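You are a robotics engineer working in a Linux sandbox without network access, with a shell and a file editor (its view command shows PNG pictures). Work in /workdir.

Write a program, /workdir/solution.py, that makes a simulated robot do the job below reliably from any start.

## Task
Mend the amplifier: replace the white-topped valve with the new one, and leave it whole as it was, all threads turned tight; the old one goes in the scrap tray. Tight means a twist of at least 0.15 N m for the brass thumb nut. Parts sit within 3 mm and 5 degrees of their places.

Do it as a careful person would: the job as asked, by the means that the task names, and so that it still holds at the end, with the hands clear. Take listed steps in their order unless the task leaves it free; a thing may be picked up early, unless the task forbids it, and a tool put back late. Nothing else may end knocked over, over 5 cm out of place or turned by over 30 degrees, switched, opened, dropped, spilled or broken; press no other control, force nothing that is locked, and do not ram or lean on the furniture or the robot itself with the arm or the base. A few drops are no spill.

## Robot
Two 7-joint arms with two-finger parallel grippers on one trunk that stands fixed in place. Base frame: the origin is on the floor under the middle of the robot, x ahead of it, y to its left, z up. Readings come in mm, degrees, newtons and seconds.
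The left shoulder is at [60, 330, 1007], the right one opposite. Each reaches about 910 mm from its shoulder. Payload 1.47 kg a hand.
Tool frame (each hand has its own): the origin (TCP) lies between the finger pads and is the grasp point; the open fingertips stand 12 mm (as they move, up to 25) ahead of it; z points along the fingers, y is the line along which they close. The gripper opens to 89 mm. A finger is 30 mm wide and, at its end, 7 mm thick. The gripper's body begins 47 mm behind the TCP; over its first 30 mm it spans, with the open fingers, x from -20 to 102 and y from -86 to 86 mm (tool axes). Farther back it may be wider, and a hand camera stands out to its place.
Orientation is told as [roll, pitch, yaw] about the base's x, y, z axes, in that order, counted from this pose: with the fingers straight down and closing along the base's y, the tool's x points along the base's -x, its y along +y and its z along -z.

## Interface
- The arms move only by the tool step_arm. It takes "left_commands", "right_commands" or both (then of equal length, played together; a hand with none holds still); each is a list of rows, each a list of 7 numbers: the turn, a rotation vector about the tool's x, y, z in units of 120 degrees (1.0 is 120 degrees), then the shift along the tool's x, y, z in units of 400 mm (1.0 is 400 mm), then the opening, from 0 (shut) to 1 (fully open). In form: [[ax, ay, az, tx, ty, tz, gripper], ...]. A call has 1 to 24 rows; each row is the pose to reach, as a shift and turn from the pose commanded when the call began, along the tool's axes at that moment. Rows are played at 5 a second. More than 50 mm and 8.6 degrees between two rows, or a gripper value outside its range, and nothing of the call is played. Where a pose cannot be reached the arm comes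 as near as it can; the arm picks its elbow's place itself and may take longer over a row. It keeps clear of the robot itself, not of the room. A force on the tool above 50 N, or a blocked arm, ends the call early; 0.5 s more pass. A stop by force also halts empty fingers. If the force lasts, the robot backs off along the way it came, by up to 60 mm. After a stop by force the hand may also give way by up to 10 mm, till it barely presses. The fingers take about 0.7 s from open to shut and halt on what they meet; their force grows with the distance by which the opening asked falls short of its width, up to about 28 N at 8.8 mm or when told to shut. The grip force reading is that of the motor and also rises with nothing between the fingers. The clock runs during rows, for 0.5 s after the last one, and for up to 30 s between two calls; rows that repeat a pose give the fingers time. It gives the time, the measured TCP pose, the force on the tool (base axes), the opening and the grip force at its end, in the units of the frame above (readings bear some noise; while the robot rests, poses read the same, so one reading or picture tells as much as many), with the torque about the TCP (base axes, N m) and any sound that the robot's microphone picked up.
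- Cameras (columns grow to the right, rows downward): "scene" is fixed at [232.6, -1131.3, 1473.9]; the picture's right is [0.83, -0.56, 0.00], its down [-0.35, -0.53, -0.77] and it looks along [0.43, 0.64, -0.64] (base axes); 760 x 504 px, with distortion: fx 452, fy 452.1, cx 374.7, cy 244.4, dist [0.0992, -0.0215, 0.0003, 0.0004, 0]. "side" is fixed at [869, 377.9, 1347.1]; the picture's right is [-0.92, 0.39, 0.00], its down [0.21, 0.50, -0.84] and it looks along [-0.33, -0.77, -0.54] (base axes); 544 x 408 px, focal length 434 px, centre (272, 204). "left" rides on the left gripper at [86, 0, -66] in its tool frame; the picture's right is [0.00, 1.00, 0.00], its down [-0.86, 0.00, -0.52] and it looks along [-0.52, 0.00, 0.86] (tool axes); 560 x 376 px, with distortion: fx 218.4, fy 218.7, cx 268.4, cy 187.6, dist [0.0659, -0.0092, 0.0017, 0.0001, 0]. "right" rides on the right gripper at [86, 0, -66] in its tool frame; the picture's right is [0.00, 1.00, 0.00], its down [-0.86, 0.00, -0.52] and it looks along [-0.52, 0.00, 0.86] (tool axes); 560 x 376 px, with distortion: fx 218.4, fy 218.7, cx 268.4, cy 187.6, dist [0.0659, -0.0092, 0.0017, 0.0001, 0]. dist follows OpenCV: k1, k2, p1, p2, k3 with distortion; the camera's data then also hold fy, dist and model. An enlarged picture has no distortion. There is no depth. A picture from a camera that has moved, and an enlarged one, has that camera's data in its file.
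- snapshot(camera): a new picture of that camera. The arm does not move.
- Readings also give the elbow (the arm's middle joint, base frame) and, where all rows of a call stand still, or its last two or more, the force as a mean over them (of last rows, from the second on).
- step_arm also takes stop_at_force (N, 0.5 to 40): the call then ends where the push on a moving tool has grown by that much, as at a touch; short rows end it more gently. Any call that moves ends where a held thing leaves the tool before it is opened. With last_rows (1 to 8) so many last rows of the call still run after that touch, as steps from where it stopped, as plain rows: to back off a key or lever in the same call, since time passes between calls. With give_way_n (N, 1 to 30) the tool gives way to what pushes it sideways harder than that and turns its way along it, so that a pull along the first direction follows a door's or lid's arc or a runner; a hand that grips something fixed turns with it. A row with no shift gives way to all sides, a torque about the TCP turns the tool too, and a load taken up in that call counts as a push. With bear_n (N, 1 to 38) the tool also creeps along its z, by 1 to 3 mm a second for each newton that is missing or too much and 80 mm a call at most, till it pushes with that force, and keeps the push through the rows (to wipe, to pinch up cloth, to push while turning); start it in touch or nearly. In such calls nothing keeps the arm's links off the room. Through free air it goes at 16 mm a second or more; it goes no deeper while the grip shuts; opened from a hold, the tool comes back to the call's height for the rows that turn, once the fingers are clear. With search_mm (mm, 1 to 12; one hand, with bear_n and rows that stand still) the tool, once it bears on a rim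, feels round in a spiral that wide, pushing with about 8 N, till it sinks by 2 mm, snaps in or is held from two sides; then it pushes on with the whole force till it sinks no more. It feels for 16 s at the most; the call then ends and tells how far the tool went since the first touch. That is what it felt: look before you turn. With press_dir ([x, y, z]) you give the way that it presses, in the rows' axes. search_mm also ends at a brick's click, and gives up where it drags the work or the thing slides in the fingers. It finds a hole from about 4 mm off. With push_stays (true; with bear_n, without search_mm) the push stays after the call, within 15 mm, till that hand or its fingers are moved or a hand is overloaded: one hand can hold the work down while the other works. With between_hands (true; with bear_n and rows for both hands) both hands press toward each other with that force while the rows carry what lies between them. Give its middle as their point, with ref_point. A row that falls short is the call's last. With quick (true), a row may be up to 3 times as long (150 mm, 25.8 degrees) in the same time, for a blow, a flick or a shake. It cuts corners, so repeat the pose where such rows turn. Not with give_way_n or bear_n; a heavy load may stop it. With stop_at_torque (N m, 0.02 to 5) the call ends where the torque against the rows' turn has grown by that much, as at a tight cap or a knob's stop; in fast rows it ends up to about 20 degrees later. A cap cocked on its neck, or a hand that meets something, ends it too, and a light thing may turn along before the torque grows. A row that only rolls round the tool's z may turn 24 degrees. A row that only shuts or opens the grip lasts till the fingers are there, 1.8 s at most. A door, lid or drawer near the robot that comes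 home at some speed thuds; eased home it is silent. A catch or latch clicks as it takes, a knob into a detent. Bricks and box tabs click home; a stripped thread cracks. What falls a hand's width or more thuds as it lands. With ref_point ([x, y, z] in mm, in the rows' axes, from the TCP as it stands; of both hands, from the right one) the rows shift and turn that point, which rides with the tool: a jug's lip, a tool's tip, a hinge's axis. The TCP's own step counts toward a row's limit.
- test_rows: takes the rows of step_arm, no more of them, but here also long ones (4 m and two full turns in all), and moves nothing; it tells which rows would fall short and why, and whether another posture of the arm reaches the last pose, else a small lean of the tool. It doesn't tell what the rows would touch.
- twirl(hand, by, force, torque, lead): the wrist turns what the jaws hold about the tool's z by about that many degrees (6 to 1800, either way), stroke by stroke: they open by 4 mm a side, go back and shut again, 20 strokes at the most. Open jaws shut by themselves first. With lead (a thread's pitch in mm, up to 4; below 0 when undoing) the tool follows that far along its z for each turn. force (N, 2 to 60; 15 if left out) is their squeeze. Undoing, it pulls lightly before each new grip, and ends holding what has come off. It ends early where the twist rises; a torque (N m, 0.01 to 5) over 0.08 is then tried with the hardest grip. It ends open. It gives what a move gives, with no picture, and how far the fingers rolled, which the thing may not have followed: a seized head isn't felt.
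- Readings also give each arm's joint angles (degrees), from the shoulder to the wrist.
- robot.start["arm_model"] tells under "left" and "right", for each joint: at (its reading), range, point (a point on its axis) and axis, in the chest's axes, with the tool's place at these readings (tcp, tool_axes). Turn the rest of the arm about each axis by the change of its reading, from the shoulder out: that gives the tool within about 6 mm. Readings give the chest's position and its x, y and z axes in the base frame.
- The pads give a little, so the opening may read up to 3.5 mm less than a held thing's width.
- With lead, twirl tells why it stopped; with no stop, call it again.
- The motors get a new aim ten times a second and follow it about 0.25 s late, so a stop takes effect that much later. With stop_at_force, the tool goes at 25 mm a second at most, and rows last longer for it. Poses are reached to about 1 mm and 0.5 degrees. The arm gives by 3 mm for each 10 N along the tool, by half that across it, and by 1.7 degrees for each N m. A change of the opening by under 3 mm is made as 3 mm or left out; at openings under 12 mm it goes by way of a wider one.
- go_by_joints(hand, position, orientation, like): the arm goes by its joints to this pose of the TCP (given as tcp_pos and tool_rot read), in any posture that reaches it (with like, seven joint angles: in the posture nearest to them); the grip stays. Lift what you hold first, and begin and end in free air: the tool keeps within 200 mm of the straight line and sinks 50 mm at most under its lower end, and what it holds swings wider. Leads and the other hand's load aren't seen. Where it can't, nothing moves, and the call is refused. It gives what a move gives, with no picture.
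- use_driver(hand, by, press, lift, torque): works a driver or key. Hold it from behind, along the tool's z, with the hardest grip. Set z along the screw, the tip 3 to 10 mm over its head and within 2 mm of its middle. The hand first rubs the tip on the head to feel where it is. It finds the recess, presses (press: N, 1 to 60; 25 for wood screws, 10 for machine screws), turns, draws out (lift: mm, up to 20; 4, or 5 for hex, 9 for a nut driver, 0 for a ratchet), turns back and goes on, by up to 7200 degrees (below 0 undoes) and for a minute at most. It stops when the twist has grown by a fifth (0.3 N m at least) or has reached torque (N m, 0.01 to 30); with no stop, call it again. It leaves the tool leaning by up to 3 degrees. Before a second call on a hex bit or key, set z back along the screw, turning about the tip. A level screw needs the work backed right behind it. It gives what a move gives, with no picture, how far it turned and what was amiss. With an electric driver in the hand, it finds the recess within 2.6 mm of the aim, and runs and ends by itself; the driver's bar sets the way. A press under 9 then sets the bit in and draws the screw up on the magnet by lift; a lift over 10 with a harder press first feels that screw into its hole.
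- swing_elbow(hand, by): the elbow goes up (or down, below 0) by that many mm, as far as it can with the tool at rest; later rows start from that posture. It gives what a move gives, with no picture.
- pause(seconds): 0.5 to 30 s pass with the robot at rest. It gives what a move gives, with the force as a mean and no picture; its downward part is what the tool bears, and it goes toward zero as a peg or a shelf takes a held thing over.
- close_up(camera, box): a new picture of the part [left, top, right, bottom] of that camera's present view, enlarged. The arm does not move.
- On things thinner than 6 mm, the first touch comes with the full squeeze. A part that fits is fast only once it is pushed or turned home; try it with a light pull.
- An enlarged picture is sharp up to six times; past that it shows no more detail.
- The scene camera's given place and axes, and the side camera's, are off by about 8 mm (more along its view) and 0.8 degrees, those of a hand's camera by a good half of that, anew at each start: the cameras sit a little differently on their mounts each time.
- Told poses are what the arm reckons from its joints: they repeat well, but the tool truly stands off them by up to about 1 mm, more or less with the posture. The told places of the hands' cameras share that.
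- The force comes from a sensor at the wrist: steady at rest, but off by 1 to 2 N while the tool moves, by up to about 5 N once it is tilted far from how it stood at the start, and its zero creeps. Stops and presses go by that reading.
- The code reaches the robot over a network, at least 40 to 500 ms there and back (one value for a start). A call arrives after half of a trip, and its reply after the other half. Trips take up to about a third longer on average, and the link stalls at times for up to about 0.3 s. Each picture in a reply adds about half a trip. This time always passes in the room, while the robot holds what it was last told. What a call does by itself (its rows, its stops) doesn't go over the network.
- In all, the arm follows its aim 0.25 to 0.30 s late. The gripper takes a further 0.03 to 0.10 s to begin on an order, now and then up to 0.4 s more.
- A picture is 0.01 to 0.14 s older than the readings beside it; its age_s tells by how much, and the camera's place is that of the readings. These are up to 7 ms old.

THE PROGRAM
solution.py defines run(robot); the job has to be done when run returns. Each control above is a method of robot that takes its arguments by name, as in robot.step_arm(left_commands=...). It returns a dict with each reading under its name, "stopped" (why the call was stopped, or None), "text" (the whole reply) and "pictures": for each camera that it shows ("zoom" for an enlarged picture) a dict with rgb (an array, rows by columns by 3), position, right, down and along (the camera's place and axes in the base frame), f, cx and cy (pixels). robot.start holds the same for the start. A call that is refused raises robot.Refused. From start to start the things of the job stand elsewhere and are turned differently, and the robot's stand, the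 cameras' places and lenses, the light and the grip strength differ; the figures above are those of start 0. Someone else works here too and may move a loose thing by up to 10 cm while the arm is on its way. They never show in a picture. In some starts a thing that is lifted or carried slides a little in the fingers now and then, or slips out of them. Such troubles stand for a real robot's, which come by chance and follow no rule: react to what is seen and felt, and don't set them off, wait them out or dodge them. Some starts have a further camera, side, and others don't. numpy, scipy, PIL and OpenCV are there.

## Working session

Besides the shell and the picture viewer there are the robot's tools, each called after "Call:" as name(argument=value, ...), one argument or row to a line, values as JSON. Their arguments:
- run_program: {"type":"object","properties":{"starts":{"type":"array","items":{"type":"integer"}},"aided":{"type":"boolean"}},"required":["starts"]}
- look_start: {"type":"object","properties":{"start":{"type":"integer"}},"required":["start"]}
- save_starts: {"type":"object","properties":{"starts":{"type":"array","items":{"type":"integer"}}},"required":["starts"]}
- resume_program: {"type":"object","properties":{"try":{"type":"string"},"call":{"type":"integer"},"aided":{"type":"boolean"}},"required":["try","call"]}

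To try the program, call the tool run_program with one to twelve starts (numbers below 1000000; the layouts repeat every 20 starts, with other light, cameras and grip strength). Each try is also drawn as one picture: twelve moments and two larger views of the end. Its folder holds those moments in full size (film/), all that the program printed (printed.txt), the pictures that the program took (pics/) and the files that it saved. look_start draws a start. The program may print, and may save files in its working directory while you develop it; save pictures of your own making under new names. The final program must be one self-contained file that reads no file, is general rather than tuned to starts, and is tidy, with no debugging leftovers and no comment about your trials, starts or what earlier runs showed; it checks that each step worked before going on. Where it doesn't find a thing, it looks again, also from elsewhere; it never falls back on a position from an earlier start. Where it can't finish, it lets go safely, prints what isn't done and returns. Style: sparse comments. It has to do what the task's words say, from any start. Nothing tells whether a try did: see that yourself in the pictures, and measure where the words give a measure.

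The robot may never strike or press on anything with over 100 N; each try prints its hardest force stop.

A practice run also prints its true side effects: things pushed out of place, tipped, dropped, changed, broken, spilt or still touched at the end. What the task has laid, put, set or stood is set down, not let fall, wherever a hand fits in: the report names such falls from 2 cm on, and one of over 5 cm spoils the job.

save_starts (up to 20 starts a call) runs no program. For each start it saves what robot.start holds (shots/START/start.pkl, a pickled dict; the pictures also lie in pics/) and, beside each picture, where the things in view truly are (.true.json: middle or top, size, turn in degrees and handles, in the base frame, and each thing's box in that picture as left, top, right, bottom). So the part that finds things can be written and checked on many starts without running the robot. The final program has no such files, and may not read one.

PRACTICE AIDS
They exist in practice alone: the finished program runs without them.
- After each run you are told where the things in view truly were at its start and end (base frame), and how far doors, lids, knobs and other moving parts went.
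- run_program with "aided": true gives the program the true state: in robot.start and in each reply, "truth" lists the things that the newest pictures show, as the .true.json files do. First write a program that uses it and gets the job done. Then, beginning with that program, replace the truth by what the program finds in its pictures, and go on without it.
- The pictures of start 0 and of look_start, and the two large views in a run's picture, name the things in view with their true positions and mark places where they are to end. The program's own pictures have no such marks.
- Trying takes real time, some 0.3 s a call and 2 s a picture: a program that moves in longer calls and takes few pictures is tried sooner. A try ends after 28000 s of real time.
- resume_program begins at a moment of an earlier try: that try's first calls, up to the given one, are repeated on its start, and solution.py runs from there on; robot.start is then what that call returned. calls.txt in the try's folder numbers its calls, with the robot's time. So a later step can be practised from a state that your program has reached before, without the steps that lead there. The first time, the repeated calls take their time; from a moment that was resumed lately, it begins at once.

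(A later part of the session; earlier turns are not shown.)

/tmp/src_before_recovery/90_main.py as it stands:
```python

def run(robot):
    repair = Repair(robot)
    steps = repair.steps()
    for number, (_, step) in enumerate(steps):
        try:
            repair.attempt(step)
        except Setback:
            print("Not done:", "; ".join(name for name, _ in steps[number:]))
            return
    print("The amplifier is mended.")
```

```bash
cd /workdir; cat src/60_workshop.py
```

```text
# ---------------------------------------------------------------- finding, taking and setting down

Route = collections.namedtuple("Route", "cost hand place grip goal")
NO_ROUTE = Route(np.inf, None, None, None, None)
AWKWARD, SLIDE = 14, 5
LOOKOUTS = (300, 20, 180, 220), (330, 30, 70, 280), (350, 30, -70, 400), (420, 10, 0, 900)


class Workshop:
    def __init__(self, robot):
        self.robot, self.working, self.blocked, self.reserved = robot, None, [], []
        self.hands = [Hand(robot, name, self.obstacles) for name in ("left", "right")]
        self.amp, self.leaflet = Amplifier("amplifier"), Leaflet("leaflet")
        self.tray, self.holder, self.bar = Tray("scrap tray"), Holder("valve holder"), Bar("bar")
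        self.nuts = [Nut("first nut"), Nut("second nut")]
        self.old, self.kept, self.new = Valve("old valve"), Valve("sound valve"), Valve("new valve")
        self.socket = Socket("socket")
        self.things = [self.amp, self.leaflet, self.tray, self.holder, self.socket, self.bar, *self.nuts,
                       self.old, self.kept, self.new]
        owners = {hand.name: hand for hand in self.hands}
        self.views = [View(picture, owners.get(camera)) for camera, picture in robot.start["pictures"].items()]
        self.fixed = [camera for camera in robot.start["pictures"] if camera not in owners]

    def standing(self, but=None):
        return [thing for thing in self.things if thing is not but and thing.offset is not None and not thing.in_hand]

    def obstacles(self, hand=None, but=None):
        prisms = [prism for thing in self.standing(but) for prism in thing.prisms()]
        return prisms + [(*pos(other.pose)[:2], 0, 0, 0, 115, 2000) for other in self.hands if hand not in (None, other)]

    def use(self, hand):
        if hand is not self.working:
            self.hands[hand is self.hands[0]].park()
            self.working = hand
        if not hand.calibrated:
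            self.calibrate(hand)

    def observer(self, point):
        """Readies the hand that is best placed to look at a point."""
        hand = min(self.hands, key=lambda h: np.linalg.norm(point - h.chain.shoulder) - 130 * h.calibrated)
        self.use(hand)
        return hand

    def calibrate(self, hand, reach=50):
        """Finds how the hand's camera sits, and the amplifier with it, from four sides."""
        amp, views, traces, known = self.amp, [], [], hand.camera
        hand.set_jaws(JAWS)
        point = apply(amp.pose, [[0, 0, 110]])[0]
        for side in (-120, -40, 40, 120):
            if hand.face(point, 230, 25, azimuth(point - hand.chain.shoulder) + side):
                views.append(hand.snapshot())
        if len(views) < 3:
            raise Setback(f"the {hand.name} hand gets no view of the amplifier")
        shifts, turns = lattice(span(reach, 5), span(reach, 5), [0]), about(Z, span(18, 2))
        rough = best(scan(views, amp.outline, amp.pose, shifts, turns, 6), amp.pose)[0]
        for view in views:
            T = best(locate(view, amp.outline, up(z) @ rough, (12, 12, 0, 0, 0, 4)) for z in span(16, 8))[0]
            T = refine(view, amp.outline, T, (5, 5, 8, 0, 0, 2), (3, 2, 1.2))[0]
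            traces.append(Trace(view, amp.outline, T))
            traces[-1].match(T, 1)

        def place(p):
            hand.camera = CAMERA @ shift(p[:3]) @ turn(p[3:6])
            return rough @ flat(p[6], p[7], 0, p[8])

        p, spread = np.zeros(9), np.array([3, 3, 8, .4, .4, .4, 20, 20, 5])
        for noise in (8, 4, 2, 1, .4):
            p = solve_pose(traces, place, p, spread, noise)
        for reach in (1.5, 1):
            traces = [Trace(view, amp.outline, place(p)) for view in views]
            for trace in traces:
                trace.match(place(p), reach)
            p = solve_pose(traces, place, p, spread, .4)
        T = place(p)
        if sorted(trace.support(T) for trace in traces)[-3] < amp.least_support:
            hand.camera, amp.sure = known, False
            raise Setback("the amplifier was not recognised")
        if not amp.sure or gap(T, amp.pose) > 3:
            amp.put(T)
        hand.calibrated = amp.sure = True
        self.views += views

    def confirm(self, thing, view, reach=7):
        pose, support = thing.fit(view, reach)
        twins = [other for other in self.standing(thing) if type(other) is type(thing) and other.sure]
        thing.sure = support > thing.least_support and all(gap(other.pose, pose) > 14 for other in twins)
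        if thing.sure:
            thing.put(pose, thing.parent)
        return thing.sure

    def inspect(self, hand, thing, reach=7):
        return self.confirm(thing, hand.close_up(thing.extent(reach + 8)), reach)

    def need(self, *things):
        for thing in things:
            if not thing.sure:
                self.find(thing)

    def find(self, thing):
        """Looks for a thing where it last sat, then on the bench, then for its having toppled."""
        parent, offset = (thing.parent, thing.offset) if thing.parent else thing.perch or (None, None)
        if parent and not self.recognise(parent):
            self.find(parent)
        if parent and self.perched(thing, thing.seated(parent.pose @ offset), parent) or self.search(thing):
            return
        if not (parent and self.perched(thing, thing.toppled(parent.pose @ offset))):
            raise Setback(f"the {thing.name} was not found")

    def glances(self, point, distance, tilt, extent, subject):
        """Enlarged views of a point from two sides, in which the other things are masked."""
        hand = self.observer(point)
        for side, more in ((180, 0), (60, 12)):
            if hand.face(point, distance, tilt + more, side + azimuth(point - hand.chain.shoulder)):
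                yield self.masked(hand.close_up(extent), subject)

    def masked(self, view, subject):
        view.blockers = np.vstack([view.blockers] + [placed(other.pose, other.balls) for other in self.standing(subject)
                                                     if other.sure and other is not subject.parent])
        return view

    def recognise(self, thing, reach=7):
        """Whether a thing is within reach of where it is thought to be."""
        for view in self.glances(pos(thing.pose), thing.viewing, thing.obliquity, thing.extent(reach + 16), thing):
            if reach > 7:
                thing.put(thing.fit(view, reach)[0], thing.parent)
            if self.confirm(thing, view, 7 if reach == 7 else 3):
                return True
        return False

    def perched(self, thing, guesses, parent=None):
        if not guesses:
            return False
        poses = np.array([pose for pose, _ in guesses])
        extent = apply(poses @ inv(thing.pose), thing.extent(22)).reshape(-1, 3)
        for view in self.glances(pos(poses).mean(0), thing.viewing + 20, 25, extent, thing):
            pose, support = best(locate(view, thing.outline, pose, spread) for pose, spread in guesses)
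            if support > thing.least_support:
                thing.put(pose, parent)
                thing.sure, thing.propped = True, parent is None
                return True
        return False

    def lookouts(self, point):
        """Views of the bench round a point, from ever farther off, each with the radius that it is good for."""
        for distance, tilt, side, radius in LOOKOUTS:
            hand = self.observer(point)
            if hand.face(point, distance, tilt, side + azimuth(point - hand.chain.shoulder)):
                self.views.append(hand.snapshot())
                yield self.views[-1], radius
        for camera in self.fixed:
            yield View(self.robot.snapshot(camera=camera)["pictures"][camera]), 900

    def search(self, thing):
        if not thing.patches:
            return False
        before, last, views, avoid, props = copy.copy(thing), flat(*pos(thing.pose)[:2], BENCH), [], [], []
        others = [other for other in self.standing(thing) if other.parent is not thing and other.sure]
        for other in others:
            (avoid if thing.shuns(other) else props).extend(other.prisms())
        for view, radius in self.lookouts(pos(last)):
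            views.append(view if thing is self.amp else self.masked(view, thing))
            for group in (views[-1:], views):
                spot, score = seek(group, thing.patches, thing.turns, around(pos(last), radius), 3 if radius < 300 else 5,
                                   avoid, props if isinstance(thing, Nut) else ())
                if score > .3:
                    thing.lose(spot)
                    thing.propped = thing is self.new and gap(spot, self.holder.pose) < 95
                    if thing is self.amp:
                        self.calibrate(self.observer(pos(spot)))
                    if thing.sure or self.recognise(thing, 14):
                        return True
                    vars(thing).update(vars(before))
                    avoid.append((*pos(spot)[:2], 0, 0, 0, 30, 2000))
        return False

    def bench_map(self, x, y):
        """How far each place of a 10 mm grid lies inside the bench's edge, and from all that is not bare bench."""
        bare = (overhead(self.views, "bench", x, y, BENCH) > .45).astype(np.uint8)
        _, labels, stats, _ = cv2.connectedComponentsWithStats(cv2.morphologyEx(bare, cv2.MORPH_OPEN, np.ones((4, 4))))
        top = np.zeros_like(bare)
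        cv2.fillConvexPoly(top, cv2.convexHull(cv2.findNonZero(np.uint8(labels == stats[1:, 4].argmax() + 1))), 1)
        return [10 * cv2.distanceTransform(mask, cv2.DIST_L2, 5) for mask in (top, bare)]

    def spots(self, thing, count=14):
        """The best free places on the bench for each hand, well in from the edge, and what each costs."""
        x, y = np.meshgrid(np.arange(-200, 1200, 10.), np.arange(-1200, 1200, 10.), indexing="ij")
        inland, empty = self.bench_map(x, y)
        reaches = np.array([np.hypot(x - hand.chain.shoulder[0], y - hand.chain.shoulder[1]) for hand in self.hands])
        near = (empty > 25) & (reaches.min(0) < 780) & (x % 20 == 0) & (y % 20 == 0)
        T = flat(x[near][:, None], y[near][:, None], BENCH, thing.headings)
        balls = placed(T @ thing.resting, thing.balls) * [1, 1, 0, 1]
        cells = (balls[..., 1::-1] - [y.min(), x.min()]) / 10
        edge, blank = ((sample(distances, cells) - balls[..., 3]).min(-1) for distances in (inland, empty))
        room = clearance(balls, self.obstacles(but=thing) + self.blocked + self.reserved * isinstance(thing, Nut))
        cost = gap(T, thing.pose) / 100 + np.where((edge > 25) & (blank > 12) & (room > 22), 0, np.inf)
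        for distance, wanted in ((edge, 120), (room, 70), (clearance(balls, self.holder.prisms()), 90)):
            cost += 9 * (1 - np.minimum(distance / wanted, 1)) ** 2
        chosen = np.zeros(len(T), bool)
        for reach in reaches[:, near]:
            rank = cost.min(1) + np.maximum(reach - 700, 0) / 12
            for _ in range(count):
                i = rank.argmin()
                chosen[i], rank[gap(T[:, 0], T[i, 0]) < 35] = True, np.inf
        fine = chosen[:, None] & np.isfinite(cost)
        if not fine.any():
            if not thing.in_hand:
                list(self.lookouts(pos(thing.pose) * [1, 1, 0] + BENCH * Z))
            raise Setback(f"there is no room on the bench for the {thing.name}")
        return T[fine], cost[fine]

    def reserve(self, thing):
        """Keeps nuts off the place where a thing would best be stored."""
        stored, goal = copy.copy(thing), self.route(thing, *thing.layings(*self.spots(thing))).goal
        stored.put(thing.pose if goal is None else goal)
        self.reserved = stored.prisms()

    def routes(self, thing, places, goals, costs=0, grips=None, hands=None):
        """For each of the places, the cheapest way to take a thing there and bring it to one of the goals."""
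        prisms, found = self.obstacles(but=thing), [NO_ROUTE] * len(places)
        poses, extra = grips or thing.grips(places[0])
        moves = swing(places[:, None], goals) / 120 + costs
        for hand in hands or self.hands:
            take = hand.access(places[:, None] @ poses, thing.gape, prisms) + extra
            take += (hand is not self.working) + 2 * (not hand.calibrated)
            usable = np.flatnonzero(np.isfinite(take).any(0))
            if len(usable):
                give = hand.access(goals[:, None] @ poses[usable], thing.gape, prisms)
                for i, place in enumerate(places):
                    total = take[i, usable] + give + moves[i, :, None]
                    g, k = np.unravel_index(total.argmin(), total.shape)
                    if total[g, k] < found[i].cost:
                        found[i] = Route(total[g, k], hand, place, poses[usable[k]], goals[g])
        return found

    def route(self, thing, goals, costs=0, grips=None, hands=None):
        places, hand = thing.places(), thing.parent
        if not thing.in_hand:
            return min(self.routes(thing, places, goals, costs, grips, hands), key=lambda route: route.cost)
        poses = inv(places) @ hand.pose
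        total = hand.access(goals @ poses[:, None], thing.gape, self.obstacles()) + swing(places[:, None], goals) / 120 + costs
        i, g = np.unravel_index(total.argmin(), total.shape)
        return Route(total[i, g], hand, places[i], poses[i], goals[g]) if total[i, g] < np.inf else NO_ROUTE

    def take(self, thing, route):
        """Looks from just behind the grip, then takes hold."""
        hand = route.hand
        self.use(hand)
        thing.put(route.place, thing.parent)
        hand.travel(back(thing.pose @ route.grip, HOVER))
        hand.set_jaws(thing.gape)
        if not self.inspect(hand, thing):
            raise Setback(f"the {thing.name} is no longer in its place")
        if thing.parent is self.amp and thing.home is not None:
            thing.home[:2, 3] = thing.offset[:2, 3]
        T = thing.pose @ route.grip
        if hand.rate(T[None], thing.gape, self.obstacles(but=thing))[0] == np.inf:
            raise Setback(f"the {thing.name} needs another grip")
        if not (hand.glide(back(T, HOVER - 5)) and hand.glide(T, stop_at_force=6)):
            thing.sure = False
            raise Setback(f"the fingers met something beside the {thing.name}")
        hand.set_jaws(0)
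        if abs(hand.opening - thing.width) > 3.5:
            thing.sure = False
            hand.set_jaws(thing.gape)
            raise Setback(f"the fingers missed the {thing.name}")

    def lift(self, hand, thing, height=HOVER):
        start, parent = hand.aim, thing.parent
        thing.perch = parent and (parent, thing.offset)
        thing.put(thing.pose, hand)
        hand.held, thing.offset[1, 3] = thing, 0
        if not hand.line(up(height) @ start, step=15, stop_at_force=22) and hand.holds:
            hand.line(start, step=5, stop_at_force=6)
            self.let_go(hand, thing.pose, parent)
            thing.sure = False
            raise Setback(f"the {thing.name} is stuck")
        self.check_hold(hand)

    def check_hold(self, hand):
        if hand.stopped or not hand.holds:
            raise Setback(f"the {hand.held.name} was not carried safely")

    def pick(self, thing, route):
        if thing.in_hand:
            thing.put(route.place, route.hand)
        else:
            self.take(thing, route)
            self.lift(route.hand, thing)
        return route.hand, route.goal

    def fetch(self, thing, goals, costs=0, grips=None, hands=None):
        """Gets a thing into a grip that suits one of the goals, if need be by way of another place."""
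        for _ in range(4):
            self.need(thing)
            route = self.route(thing, goals, costs, grips, hands)
            if route.cost - np.min(costs) > AWKWARD and self.relay(thing, route, goals, costs, grips, hands):
                continue
            if route.hand is None:
                break
            return self.pick(thing, route)
        raise Setback(f"no hand can bring the {thing.name} where it belongs")

    def relay(self, thing, direct, *task):
        """Sets a thing down where it can be taken better, or on the way to such a place."""
        spots, costs = self.spots(thing, 9)
        for _ in range(2):
            onward = np.array([route.cost for route in self.routes(thing, spots @ thing.resting, *task)])
            fine = onward < direct.cost - 4
            if not fine.any():
                break
            task = thing.layings(spots[fine], costs[fine] + onward[fine])
            route = self.route(thing, *task)
            if route.hand:
                self.lay(*self.pick(thing, route))
                return True
        return False

    def store(self, thing):
        """Sees to it that a thing rests on the bench, the right way up."""
        for _ in range(6):
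            self.need(thing)
            if thing.stored:
                return
            route = self.route(thing, *thing.layings(*self.spots(thing)))
            if route.hand is None:
                break
            self.lay(*self.pick(thing, route))
        raise Setback(f"the {thing.name} could not be laid on the bench")

    def carry(self, hand, goal, height=HOVER):
        hand.travel(up(height) @ goal @ inv(hand.held.offset))
        self.check_hold(hand)

    def aim_at(self, hand, target, goal):
        """Carries over a goal, corrected by a fresh look at the thing it belongs to."""
        place = inv(target.pose) @ goal
        hand.held.perch = target, inv(target.pose) @ hand.held.settled(goal) if target is self.tray else place
        hand.overlook(up(HOVER) @ goal @ inv(hand.held.offset), target.extent(0))
        self.check_hold(hand)
        if not self.inspect(hand, target):
            raise Setback(f"the {target.name} is no longer in its place")
        self.carry(hand, target.pose @ place)
        return target.pose @ place

    def let_go(self, hand, pose, parent=None, thing=None):
        thing, hand.held = thing or hand.held, None
        thing.put(pose, parent)
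        thing.perch, thing.propped = parent and (parent, thing.offset), False
        hand.set_jaws(thing.gape)
        hand.glide(back(hand.pose, HOVER), step=15)

    def lay(self, hand, goal, parent=None):
        """Lowers what the hand holds until it touches, and lets go."""
        thing = hand.held
        self.carry(hand, goal)
        T = goal @ inv(thing.offset)
        free = hand.glide(up(16) @ T, step=5, stop_at_force=8) and hand.line(up(-16) @ T, step=4, stop_at_force=3)
        if hand.holds and 9 < hand.above(goal) < 25:
            hand.press(6, 6)
        if free or not hand.holds or hand.above(goal) > 14:
            self.blocked += thing.prisms()
            raise Setback(f"the {thing.name} did not come down on its place")
        self.let_go(hand, thing.settled(goal), parent)
        self.inspect(hand, thing, 20)

    def touch(self, hand, goal, entry):
        """Lowers what the hand holds until it meets something, at most entry above the goal."""
        T = goal @ inv(hand.held.offset)
        if hand.glide(up(entry + SLIDE + 6) @ T, step=10) and hand.play([hand.aim]):
            hand.glide(up(-7) @ T, step=4, stop_at_force=4)
        if not hand.stopped or not hand.holds or hand.above(goal) > entry + SLIDE + 4:
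            raise Setback(f"the {hand.held.name} did not meet its place")

    def seat(self, hand, goal, entry, search):
        """Lowers what the hand holds into its place, feeling round if it lands on a rim."""
        self.touch(hand, goal, entry)
        if hand.above(goal) > entry / 2:
            hand.press(6, 2, search_mm=search)
            if not hand.holds or hand.above(goal) > entry / 2 + SLIDE * ("it sank" in hand.stopped):
                raise Setback(f"the {hand.held.name} did not go into its place")
```

```bash
cd /workdir; cat src/70_repair.py src/90_main.py; ps aux | grep -c mock2; cat /tmp/m_drop_1.txt /tmp/m_drop_2.txt | cut -c1-220
```

```text
# ---------------------------------------------------------------- the repair

PITCH, THREAD = 1.0, 6.3
TIGHT, FIRM = .22, .28
Step = collections.namedtuple("Step", "name action vital", defaults=[True])


class Wrench:
    """A hand that works a nut on its stud, within a range of angles."""

    def __init__(self, hand, nut, stud, grip, low, high):
        self.hand, self.nut, self.stud, self.grip, self.low, self.high = hand, nut, stud, grip, low, high
        self.angle = None

    def place(self, angle, rise=0.):
        return self.stud() @ up(self.nut.height + rise) @ about(Z, angle)

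    def twist(self, end, lead=0., jaws=None, **options):
        """Turns to an angle, following a thread of this lead; tells whether it got there."""
        hand, start = self.hand, self.angle
        angles = np.linspace(start, end, int(abs(end - start) / (23 if slant(self.grip @ DOWN) < .01 else 8)) + 2)
        heights = np.clip(self.nut.height + lead * (angles - start) / 360, 0, THREAD)
        ran = hand.play(self.place(angles, heights - self.nut.height) @ self.grip, jaws, **options)
        if not ran:
            middle = (start + end) / 2
            end = middle + yaw_of(inv(self.place(middle)) @ hand.pose @ inv(self.grip))
        self.angle, self.nut.height = end, np.clip(self.nut.height + lead * (end - start) / 360, 0, THREAD)
        self.nut.put(self.place(0), self.nut.parent)
        return ran

    def regrip(self, angle):
        hand = self.hand
        self.twist(self.angle, jaws=self.nut.gape)
        self.twist(angle)
        if gap(hand.pose, hand.aim) > 1.5:
            hand.glide(hand.aim)
        hand.set_jaws(0)
        if hand.stopped or abs(hand.opening - self.nut.width) > 3.5:
            self.nut.sure = False
            raise Setback(f"the fingers missed the {self.nut.name}")

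    def undo(self):
        """Turns until a light pull lifts the nut."""
        hand = self.hand
        for _ in range(int(3600 / (self.high - self.low)) + 1):
            self.twist(self.high, PITCH)
            if self.nut.height > THREAD - 1:
                before = pos(hand.pose)[2]
                hand.line(up(8) @ hand.aim, step=2, stop_at_force=4)
                if pos(hand.pose)[2] > before + 1.2:
                    return
            self.regrip(self.low)
        raise Setback(f"the {self.nut.name} does not come off")

    def do_up(self):
        for _ in range(int(3600 / (self.high - self.low)) + 1):
            if not self.twist(self.low, PITCH, stop_at_torque=.2) and self.tighten() > TIGHT:
                self.nut.height = 0
                return
            self.regrip(self.high)
        raise Setback(f"the {self.nut.name} does not get tight")

    def tighten(self):
        """Turns on in small steps; gives the greatest torque felt."""
        most = self.hand.torque[2]
        for _ in range(12):
            if most > FIRM or self.angle - 3 < self.low:
                break
            self.twist(self.angle - 3)
            most = max(most, self.hand.torque[2])
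        return most


class Repair(Workshop):
    upset = False

    def survey(self):
        if self.amp.offset is not None:
            self.views = [View(self.robot.snapshot(camera=camera)["pictures"][camera]) for camera in self.fixed]
            self.views += [hand.snapshot() for hand in self.hands]
        avoid = []
        for thing in (self.amp, self.leaflet, self.tray, self.holder):
            thing.put(seek(self.views, thing.patches, thing.turns, avoid=avoid)[0])
            avoid += thing.prisms()
        self.leaflet.sure = True
        self.bar.mount(self.amp, flat(40, 0, 150))
        for nut, y in zip(self.nuts, (82, -82)):
            nut.mount(self.amp, flat(40, y, 150))
        self.observer(pos(self.bar.pose))
        sockets = sorted((flat(40, y, 100) for y in (-36, 36)), key=self.whiteness)
        for valve, socket in zip((self.kept, self.old), sockets):
            valve.mount(self.amp, socket)
        self.socket.mount(self.amp, sockets[1])

    def gather(self):
        self.need(self.holder)
        if self.new.offset is None:
            self.new.put(self.holder.pose @ self.new.resting)
        self.need(self.new, self.tray)
        if self.new.parent is not self.holder:
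            self.into_holder()
        self.reserve(self.bar)

    def whiteness(self, socket):
        top = apply(self.amp.pose @ socket, ring(3, 48, circle(45)))
        return np.mean([np.log(np.median(sample(view.smooth(.8), view.pixels(top))) + 9) for view in self.views[-4:]])

    def wrench(self, nut):
        """The hand, grip and range of turns with which a nut on its stud is best worked."""
        def stud():
            return self.amp.pose @ nut.home

        prisms, options, spins = self.obstacles(but=nut), [], np.arange(0, 720, 4.)
        for hand in self.hands:
            for pose, extra in zip(*nut.grips_from_above()):
                cost = hand.access(stud() @ about(Z, spins) @ pose, nut.gape, prisms)
                for fine, run in itertools.groupby(range(len(spins)), lambda i: cost[i] < np.inf):
                    run = list(run)[:80]
                    if fine and len(run) > 8:
                        total = 200 / len(run) + extra + np.mean(cost[run]) + 2 * (not hand.calibrated)
                        options.append((Wrench(hand, nut, stud, pose, spins[run[1]], spins[run[-2]]), -total))
        if not options:
            raise Setback(f"no hand can turn the {nut.name}")
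        return best(options)[0]

    def grasp(self, wrench, angle):
        wrench.angle = angle
        self.take(wrench.nut, Route(0, wrench.hand, wrench.place(angle), wrench.grip, None))

    def unscrew(self, nut):
        self.need(nut)
        if nut.parent is self.amp:
            wrench = self.wrench(nut)
            self.grasp(wrench, wrench.low)
            wrench.undo()
            nut.put(wrench.hand.pose @ inv(wrench.grip), self.amp)
            self.lift(wrench.hand, nut, 14)
            nut.height, nut.perch = THREAD, (self.amp, nut.home @ up(THREAD))
        self.store(nut)

    def take_off_bar(self):
        for nut in self.nuts:
            if nut.parent is self.amp:
                self.unscrew(nut)
        self.store(self.bar)

    def scrap(self):
        self.need(self.tray, self.old)
        if self.old.parent is not self.tray:
            beds, costs = self.tray.beds()
            hand, goal = self.fetch(self.old, *self.old.layings(self.tray.pose @ beds, costs))
            self.lay(hand, self.aim_at(hand, self.tray, goal), self.tray)

    def into_holder(self, goals=None, costs=0):
        goals = self.holder.pose @ flat(0, 0, 59.75, circle(10)) if goals is None else goals
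        hand, goal = self.fetch(self.new, goals, costs)
        self.new.keyed = False
        goal = self.aim_at(hand, self.holder, goal)
        self.seat(hand, goal, 13, 6)
        self.let_go(hand, goal, self.holder)

    def read_stripe(self, bearings):
        """Looks at the upright new valve from these sides, and again from where its stripe is, to key it."""
        valve = self.new
        hand = self.observer(pos(valve.pose))

        def look(bearing):
            if not hand.face(apply(valve.pose, [[0, 0, -5]])[0], 165, 40, bearing):
                return None
            view = hand.close_up(valve.extent(12))
            if not self.confirm(valve, view):
                raise Setback("the new valve does not stand where it was put")
            angle = valve.stripe(view)
            if angle is None:
                return None
            valve.put(valve.pose @ about(Z, angle), valve.parent)
            return azimuth(apply(inv(valve.pose), [pos(view.pose)])[0])

        for bearing in bearings:
            obliquity = look(bearing)
            if obliquity is not None:
                if abs(obliquity) > 30:
                    look(yaw_of(valve.pose))
                valve.keyed = True
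                return True
        return False

    def key_in_holder(self):
        """Finds the stripe of the new valve; if no view shows it, the valve is turned for the next look."""
        valve = self.new
        outward = azimuth(pos(valve.pose) - self.working.chain.shoulder)
        if not self.read_stripe(outward + np.array([-110, 0, 110, 180, -55, 55])):
            valve.keyed = True
            try:
                self.into_holder(valve.pose @ about(Z, np.arange(90, 271, 15)))
            finally:
                valve.keyed = False
            raise Setback("the stripe on the new valve was not seen")

    def insert(self):
        """Stands the new valve in its holder to find its key, and brings it to the socket from there."""
        valve, goals = self.new, self.socket.pose[None]
        if not valve.keyed:
            self.need(self.holder)
            if valve.parent is not self.holder:
                self.into_holder()
            self.key_in_holder()
        if valve.parent is self.holder:
            turns = self.holder.pose @ flat(0, 0, 59.75, circle(15))
            onward = np.array([route.cost for route in self.routes(valve, turns, goals)])
            if self.route(valve, goals).cost > onward.min() + 2.5:
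                self.into_holder(turns, 3 * onward)
                self.key_in_holder()
        hand, goal = self.fetch(valve, goals)
        goal = self.aim_at(hand, self.socket, goal)
        self.press_home(hand, goal)
        self.let_go(hand, goal, self.socket)
        valve.snapped = True

    def plug_in(self):
        valve = self.new
        self.need(self.socket, valve)
        if not valve.snapped:
            self.insert()
        self.read_stripe(yaw_of(self.socket.pose) + np.array([0, -35, 35]))
        if swing(valve.pose, self.socket.pose) > valve.tolerance:
            valve.snapped, valve.tolerance = False, 5
            raise Setback("the new valve sits askew")

    def press_home(self, hand, goal):
        """Tries round the goal until the pins give under a light push, then pushes until they snap in."""
        for nudge in np.vstack([[0, 0, 0], ring(2.2, 0, circle(60))]):
            self.touch(hand, shift(nudge) @ goal, 13)
            entered = hand.press(10, 5) > 1.5 or hand.above(goal) < 7.5
            if entered:
                hand.press(30, 10, give_way_n=2)
            snapped = "snap" in hand.text
            hand.press(1, 5)
            if snapped:
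                return
            if entered:
                break
        raise Setback("the new valve did not snap into its socket")

    def refit_bar(self):
        bar = self.bar
        self.need(self.amp, bar)
        if bar.parent is not self.amp:
            self.store(bar)
            hand, goal = self.fetch(bar, (self.amp.pose @ bar.home)[None])
            goal = self.aim_at(hand, self.amp, goal)
            self.seat(hand, goal, 14, 4)
            self.let_go(hand, goal, self.amp)
            if not self.inspect(hand, bar, 3):
                raise Setback("the bar does not lie on its posts")

    def screw_on(self, nut):
        self.need(self.amp, nut)
        if nut.parent is not self.amp:
            self.store(nut)
        wrench = self.wrench(nut)
        hand = wrench.hand
        if nut.parent is self.amp:
            self.grasp(wrench, wrench.high)
        else:
            nut.height, wrench.angle = 6, wrench.high
            goal = wrench.place(wrench.high)
            self.fetch(nut, goal[None], 0, (wrench.grip[None], np.zeros(1)), [hand])
            goal = self.aim_at(hand, self.amp, goal)
            self.seat(hand, goal, 5, 3)
            slid, hand.held = hand.above(goal) > 2, None
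            nut.put(goal, self.amp)
            if slid:
                wrench.regrip(wrench.high)
            nut.height -= 1
        wrench.do_up()
        self.let_go(hand, wrench.place(0), self.amp, nut)

    def recover(self):
        """After a setback: notes what has been lost, draws the hand back and puts down what it holds."""
        hand = self.working
        if hand is None:
            return
        hand.aim, thing = hand.pose, hand.held
        if thing and not hand.holds:
            x, y, _ = pos(thing.pose)
            thing.lose(flat(x, y, ground(x, y, self.obstacles()), yaw_of(thing.pose)))
            hand.held = None
        if not hand.held:
            hand.set_jaws(min(max(hand.opening + 12, 34), JAWS))
        goal = up(30) @ hand.pose if hand.held else back(hand.pose, 30)
        if np.isfinite(hand.chain.solve(goal[None])[1][0]):
            hand.glide(goal, step=15, stop_at_force=25)
        if hand.held:
            self.check_hold(hand)
            self.put_down(thing)

    def put_down(self, thing):
        if thing is self.new:
            keyed, thing.keyed = thing.keyed, False
            if keyed or self.route(thing, *thing.layings(*self.spots(thing))).hand is None:
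                return self.into_holder()
        self.store(thing)

    def attempt(self, action, tries=7):
        """Tells whether an action got done, recovering after each setback."""
        for _ in range(tries):
            try:
                if self.upset:
                    self.recover()
                self.upset = False
                action()
                return True
            except (Setback, self.robot.Refused) as setback:
                self.upset = True
                print(f"Setback: {setback}")
        return False

    def steps(self):
        """A nut that has fallen out of reach may wait until the bar and the old valve are out of the way."""
        def for_nuts(name, action, vital, nuts=self.nuts):
            return [Step(name.format(nut.name), functools.partial(action, nut), vital) for nut in nuts]

        return [Step("find the amplifier", self.survey),
                Step("stand the new valve in its holder", self.gather),
                *for_nuts("take off the {}", self.unscrew, False),
                Step("take off the bar", self.take_off_bar),
                Step("put the old valve in the scrap tray", self.scrap),
                *for_nuts("have the {} at hand", self.store, False),
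                Step("plug in the new valve", self.plug_in),
                Step("put the bar back", self.refit_bar),
                *for_nuts("tighten the {}", self.screw_on, True, self.nuts[::-1]),
                Step("see the old valve in the scrap tray", self.scrap)]

    def clear_off(self):
        if self.working:
            self.working.park()


def run(robot):
    repair = Repair(robot)
    left = repair.steps()
    while left and (repair.attempt(left[0].action) or not left[0].vital):
        left.pop(0)
    undone = [step.name for step in left] + ["move the hands clear"] * (not repair.attempt(repair.clear_off))
    print(f"Not done: {'; '.join(undone)}." if undone else "The amplifier is mended.")
3
drop 200 L0 FAILED tighten the second nut 294 39s unreach@cal<use<observer nR90 nR65 fR0 sR0 bR0 oR20 nR16 nR16 bR0 sR0 ['DROP new valve [ 613. -668.] tilt 91 gap 53', 'DROP second nut [ 750. -216.] tilt 90 gap 5'] {'the
drop 201 L1 ok 316 28s nR35 fR0 sR0 bR0 oR20 nR0 bR0 sR0 fR0 ['DROP bar [ 739. -279.] tilt 0 gap 28'] 
drop 202 L2 ok 379 39s unreach@cal<use<observer nR90 fR0 sR0 bR10 oR20 oL78 nR0 bR10 sR0 fR0 fR12 fR0 ['DROP old valve [715.  98.] tilt 91 gap 6', 'DROP first nut [ 590. -400.] tilt 0 gap 3'] 
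drop 203 L3 ok 362 35s unreach@cal<use<observer nR35 nR65 nR55 fR0 sR0 bR0 oR20 nR0 bR0 sR0 fR0 ['DROP new valve [ 669. -498.] tilt 91 gap 12', 'DROP new valve [ 533. -544.] tilt 91 gap 18'] 
drop 220 L0 FAILED put the old valve in the scrap tray 199 120s unreach@cal<use<observer nR90 nR65 fR0 sR0 bR0 oR20 ['DROP old valve [561. -60.] tilt 91 gap 6'] {'no hand can bring the old valve where it belongs': 4}
```

```bash
cd /workdir; cat dev/sb.sh; dev/sb.sh '023_start56' 25 200 | head -120
```

```text
#!/bin/bash
# sb.sh run [before]: lines before each setback
for d in /workdir/runs/$1; do echo "=== $d"; grep -v "regrip\|twist<unscrew" $d/trace.txt | grep -B${2:-3} "SETBACK\|Traceback" | sed -E 's/ T \[[^]]*\]//' | cut -c1-${3:-210}; done
=== /workdir/runs/023_start56
# fit valve holder reach 3 sup 0.27 moved [2.6 0.  0. ]  0.2s
56 120 step_ r glide<arch<travel<<genexpr><face<glances [760.3 -608.4 813.9] [5.5 22.2 -168.7] F [0.2 0.0 0.4] o 88.8  
# fit valve holder reach 3 sup 0.31 moved [-0.9 -0.2  0. ]  0.2s
58 126 go_by r travel<<genexpr><face<glances<recognise<sear [909.7 -351.1 791.6] [-5.1 50.8 164.9] F [0.5 -0.2 0.8] o 88.8  
# fit valve holder reach 3 sup 0.34 moved [0. 0. 0.]  0.1s
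60 129 step_ r glide<arch<travel<<genexpr><face<glances [907.7 -344.8 819.9] [20.9 42.5 -159.0] F [0.6 -0.3 0.6] o 88.8  
# fit valve holder reach 3 sup 0.33 moved [-0. -0.  0.]  0.1s
63 132 step_ r glide<travel<<genexpr><face<glances [907.3 -345.0 854.7] [20.8 42.5 -159.1] F [0.7 0.0 0.4] o 88.8  
64 136 go_by r travel<<genexpr><face<glances<recognise<sear [641.5 -209.8 809.1] [0.1 31.3 -94.8] F [0.6 0.4 0.2] o 88.8  
# fit valve holder reach 3 sup 0.18 moved [-1.1 -2.   0. ] err [ 6.6 31.7  0. ] yaw 168.6/-103.0 tilt 0.0/0 0.2s
66 139 step_ r glide<arch<travel<<genexpr><face<glances [635.2 -180.5 818.8] [3.5 11.4 -113.5] F [0.3 0.2 0.0] o 88.8  
# fit valve holder reach 3 sup 0.30 moved [-0.1 -0.1  0. ] err [ 4.3 20.4  0. ] yaw 167.4/-103.0 tilt 0.0/0 0.2s
68 145 go_by r travel<<genexpr><face<glances<recognise<sear [886.7 -596.1 814.6] [5.3 50.6 176.3] F [0.4 -0.3 0.1] o 88.8  
# fit valve holder reach 3 sup 0.22 moved [0.6 1.8 0. ]  0.2s
70 147 step_ r glide<arch<travel<<genexpr><face<glances [891.5 -586.2 816.4] [14.4 47.9 -178.2] F [0.3 0.0 0.5] o 88.8  
# fit valve holder reach 3 sup 0.26 moved [0.9 2.7 0. ]  0.1s
73 151 step_ r glide<travel<<genexpr><face<glances [890.9 -586.0 851.2] [14.4 47.8 -178.2] F [0.6 -0.3 0.1] o 88.8  
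74 154 go_by r travel<<genexpr><face<glances<recognise<sear [670.3 -218.3 809.5] [-0.1 31.1 -96.4] F [0.5 0.3 0.2] o 88.8  
# fit valve holder reach 3 sup 0.10 moved [-0.7 -2.1  0. ] err [24.9 20.8  0. ] yaw 86.1/-103.0 tilt 0.0/0 0.1s
76 156 step_ r glide<arch<travel<<genexpr><face<glances [660.8 -204.3 814.3] [1.9 21.4 -115.5] F [0.1 0.3 0.2] o 88.8  
# fit valve holder reach 3 sup 0.14 moved [-0.5  0.4  0. ] err [12.9 13.5  0. ] yaw 103.0/-103.0 tilt 0.0/0 0.1s
78 162 go_by r travel<<genexpr><face<glances<recognise<sear [903.0 -490.7 816.2] [-14.7 47.7 150.0] F [0.3 -0.2 0.6] o 88.8  
# fit valve holder reach 3 sup 0.28 moved [ 0. -0.  0.]  0.1s
80 165 step_ r glide<arch<travel<<genexpr><face<glances [904.2 -484.2 816.7] [14.5 47.5 -171.3] F [0.6 -0.2 0.7] o 88.8  
# fit valve holder reach 3 sup 0.27 moved [-0.  0.  0.]  0.1s
# SETBACK the valve holder was not found
--
269 571 step_ r glide<arch<travel<carry<aim_at [598.2 175.9 920.3] [0.0 15.9 -112.4] F [0.7 -0.3 -0.4] o 28.8  
# held new valve err [-0.7 -0.5  0.1] yaw -106.3/-107.0 tilt 0.2/0
270 572 step_ r glide<touch<press_home<insert<plug_in [597.7 176.5 899.6] [0.0 15.9 -112.4] F [0.1 0.2 0.0] o 28.8  
271 573 step_ r touch<press_home<insert<plug_in [597.8 176.6 899.8] [0.0 15.9 -112.4] F [0.3 0.0 -0.1] o 28.8  
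272 575 step_ r glide<touch<press_home<insert<plug_in [598.2 176.8 882.7] [0.1 16.0 -112.4] F [1.3 0.8 -2.0] o 28.8 {'_force': 4} stopped in row 7 (right hand): force
273 577 step_ r press<press_home<insert<plug_in [598.4 177.2 880.6] [0.0 16.0 -112.4] F [-2.8 -2.4 9.2] o 28.8 {'bear_n': 10} 
274 580 step_ r press<press_home<insert<plug_in [598.6 178.1 874.5] [0.5 19.0 -112.0] F [-3.6 -3.7 29.1] o 28.8 {'bear_n': 30, '_way_n': 2} heard: snap
275 582 step_ r press<press_home<insert<plug_in [597.5 175.6 874.1] [0.3 17.8 -112.2] F [3.9 3.2 2.4] o 28.8 {'bear_n': 1} 
276 584 step_ r set_jaws<let_go<insert<plug_in [597.5 175.6 874.1] [0.3 17.8 -112.3] F [0.2 0.3 0.3] o 43.6  
277 585 step_ r glide<let_go<insert<plug_in [589.0 162.0 913.0] [-0.3 16.8 -112.4] F [0.0 0.1 0.0] o 43.6  
# let go ('socket', '') ('new valve', 'err [0.1 0.3 0. ] yaw -106.1/-106.0 tilt 0.0/1')
278 587 step_ r glide<travel<park<use<observer [589.3 162.2 983.1] [-0.3 16.8 -112.4] F [0.4 0.1 0.7] o 43.6  
279 590 go_by r travel<park<use<observer<read_stripe<plug_in [315.5 -466.0 1157.5] [0.0 0.1 151.9] F [0.2 0.2 0.4] o 43.6  
280 594 go_by l travel<<genexpr><face<look<read_stripe<plug_ [528.3 178.5 971.9] [40.9 60.6 -135.4] F [-1.4 0.0 -1.4] o 43.6  
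281 596 step_ l glide<travel<<genexpr><face<look<read_stripe [528.8 179.4 861.8] [41.3 60.8 -134.9] F [-1.6 0.1 -1.0] o 43.6  
# fit new valve reach 7 sup 0.96 moved [-0.6 -0.4  0. ] err [-0.6 -0.1  0. ] yaw -106.1/-106.0 tilt 0.4/1 0.1s
# stripe -0.08664793032588136 -106.20741901944439 err [-0.6 -0.1  0. ] yaw -106.1/-106.0 tilt 0.4/1
# ===== put the bar back
# route bar 5.2 ('left', 'lean 10', array([-0.,  3., 16.]), 'goal', array([610., 214., 890.]), 'tilt 0') 0.1s
283 598 step_ l glide<travel<take<pick<fetch [528.4 109.1 932.0] [41.3 60.8 -135.0] F [-1.4 -0.2 -1.5] o 43.6  
284 602 go_by l travel<take<pick<fetch<refit_bar [690.7 -37.9 812.5] [0.1 10.0 165.1] F [-0.6 -0.4 -0.5] o 43.6  
285 603 step_ l set_jaws<take<pick<fetch<refit_bar [690.8 -37.9 812.5] [0.1 10.0 165.0] F [-0.7 -0.6 -0.5] o 58.3  
# fit bar reach 7 sup 0.84 moved [-0.6 -0.1  0. ] err [-0.7 -0.6  0. ] yaw 165.1/165.0 tilt 0.0/0 0.4s
287 605 step_ l glide<take<pick<fetch<refit_bar [691.1 -38.1 807.4] [0.1 10.0 165.0] F [-0.8 -0.2 -0.4] o 58.3  
288 608 step_ l glide<take<pick<fetch<refit_bar [697.3 -40.2 775.2] [0.0 9.9 165.0] F [-0.9 -0.5 1.2] o 58.3 {'_force': 6} stopped in row 2 (left hand): force
# SETBACK the fingers met something beside the bar
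289 609 step_ l set_jaws<recover [697.3 -40.2 775.1] [0.0 9.9 165.1] F [-0.5 -0.2 -0.1] o 70.3  
290 611 step_ l glide<recover [692.6 -39.4 803.9] [0.0 10.0 165.1] F [-0.6 -0.3 -0.6] o 70.3 {'_force': 25} 
291 613 step_ l glide<travel<park<use<observer [691.9 -39.3 874.6] [0.1 10.2 165.1] F [-0.6 0.0 -0.4] o 70.3  
292 616 go_by l travel<park<use<observer<lookouts<search [315.2 466.2 1156.7] [0.0 0.3 -152.2] F [0.1 -0.4 0.2] o 70.3  
293 620 go_by r travel<<genexpr><face<lookouts<search<find [665.1 -97.2 931.5] [20.4 22.8 -36.4] F [0.3 0.5 0.5] o 43.6  
295 625 go_by r travel<park<use<observer<glances<recognise [315.1 -466.0 1157.1] [0.0 0.0 152.1] F [0.2 0.3 0.3] o 43.6  
296 628 go_by l travel<<genexpr><face<glances<recognise<sear [617.6 -14.3 876.5] [-0.3 31.2 -159.0] F [-1.5 -0.7 0.3] o 70.3  
297 629 step_ l glide<travel<<genexpr><face<glances<recognis [616.9 -13.7 840.5] [-0.3 31.1 -159.1] F [-1.5 -0.9 0.2] o 70.3  
# fit bar reach 3 sup 0.82 moved [0. 0. 0.] err [-0.4 -0.7  0. ] yaw 166.0/166.0 tilt 0.0/0 0.2s
# route bar inf None 0.0s
# route bar inf None 0.0s
# route bar inf None 0.0s
# SETBACK no hand can bring the bar where it belongs
299 639 step_ l set_jaws<recover [617.2 -14.0 841.2] [-0.3 31.1 -159.0] F [-1.5 -1.1 0.6] o 82.3  
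300 641 step_ l glide<recover [602.7 -19.9 867.9] [-0.1 31.2 -159.0] F [-1.6 -0.7 0.3] o 82.3 {'_force': 25} 
# route bar inf None 0.0s
# route bar inf None 0.0s
# route bar inf None 0.0s
# SETBACK no hand can bring the bar where it belongs
301 650 step_ l set_jaws<recover [602.8 -19.7 867.8] [-0.1 31.2 -159.0] F [-1.6 -0.7 0.3] o 88.3  
302 652 step_ l glide<recover [588.9 -25.2 892.7] [-0.1 31.1 -159.0] F [-1.5 -0.9 0.3] o 88.3 {'_force': 25} 
# route bar inf None 0.0s
# route bar inf None 0.0s
# route bar inf None 0.0s
# SETBACK no hand can bring the bar where it belongs
303 661 step_ l set_jaws<recover [589.0 -25.2 892.7] [-0.1 31.1 -159.0] F [-1.6 -0.9 0.3] o 88.3  
304 663 step_ l glide<recover [573.6 -30.9 918.5] [-0.1 31.1 -159.0] F [-1.6 -0.7 0.2] o 88.3 {'_force': 25} 
# route bar inf None 0.0s
# route bar inf None 0.0s
# route bar inf None 0.0s
# SETBACK no hand can bring the bar where it belongs
```

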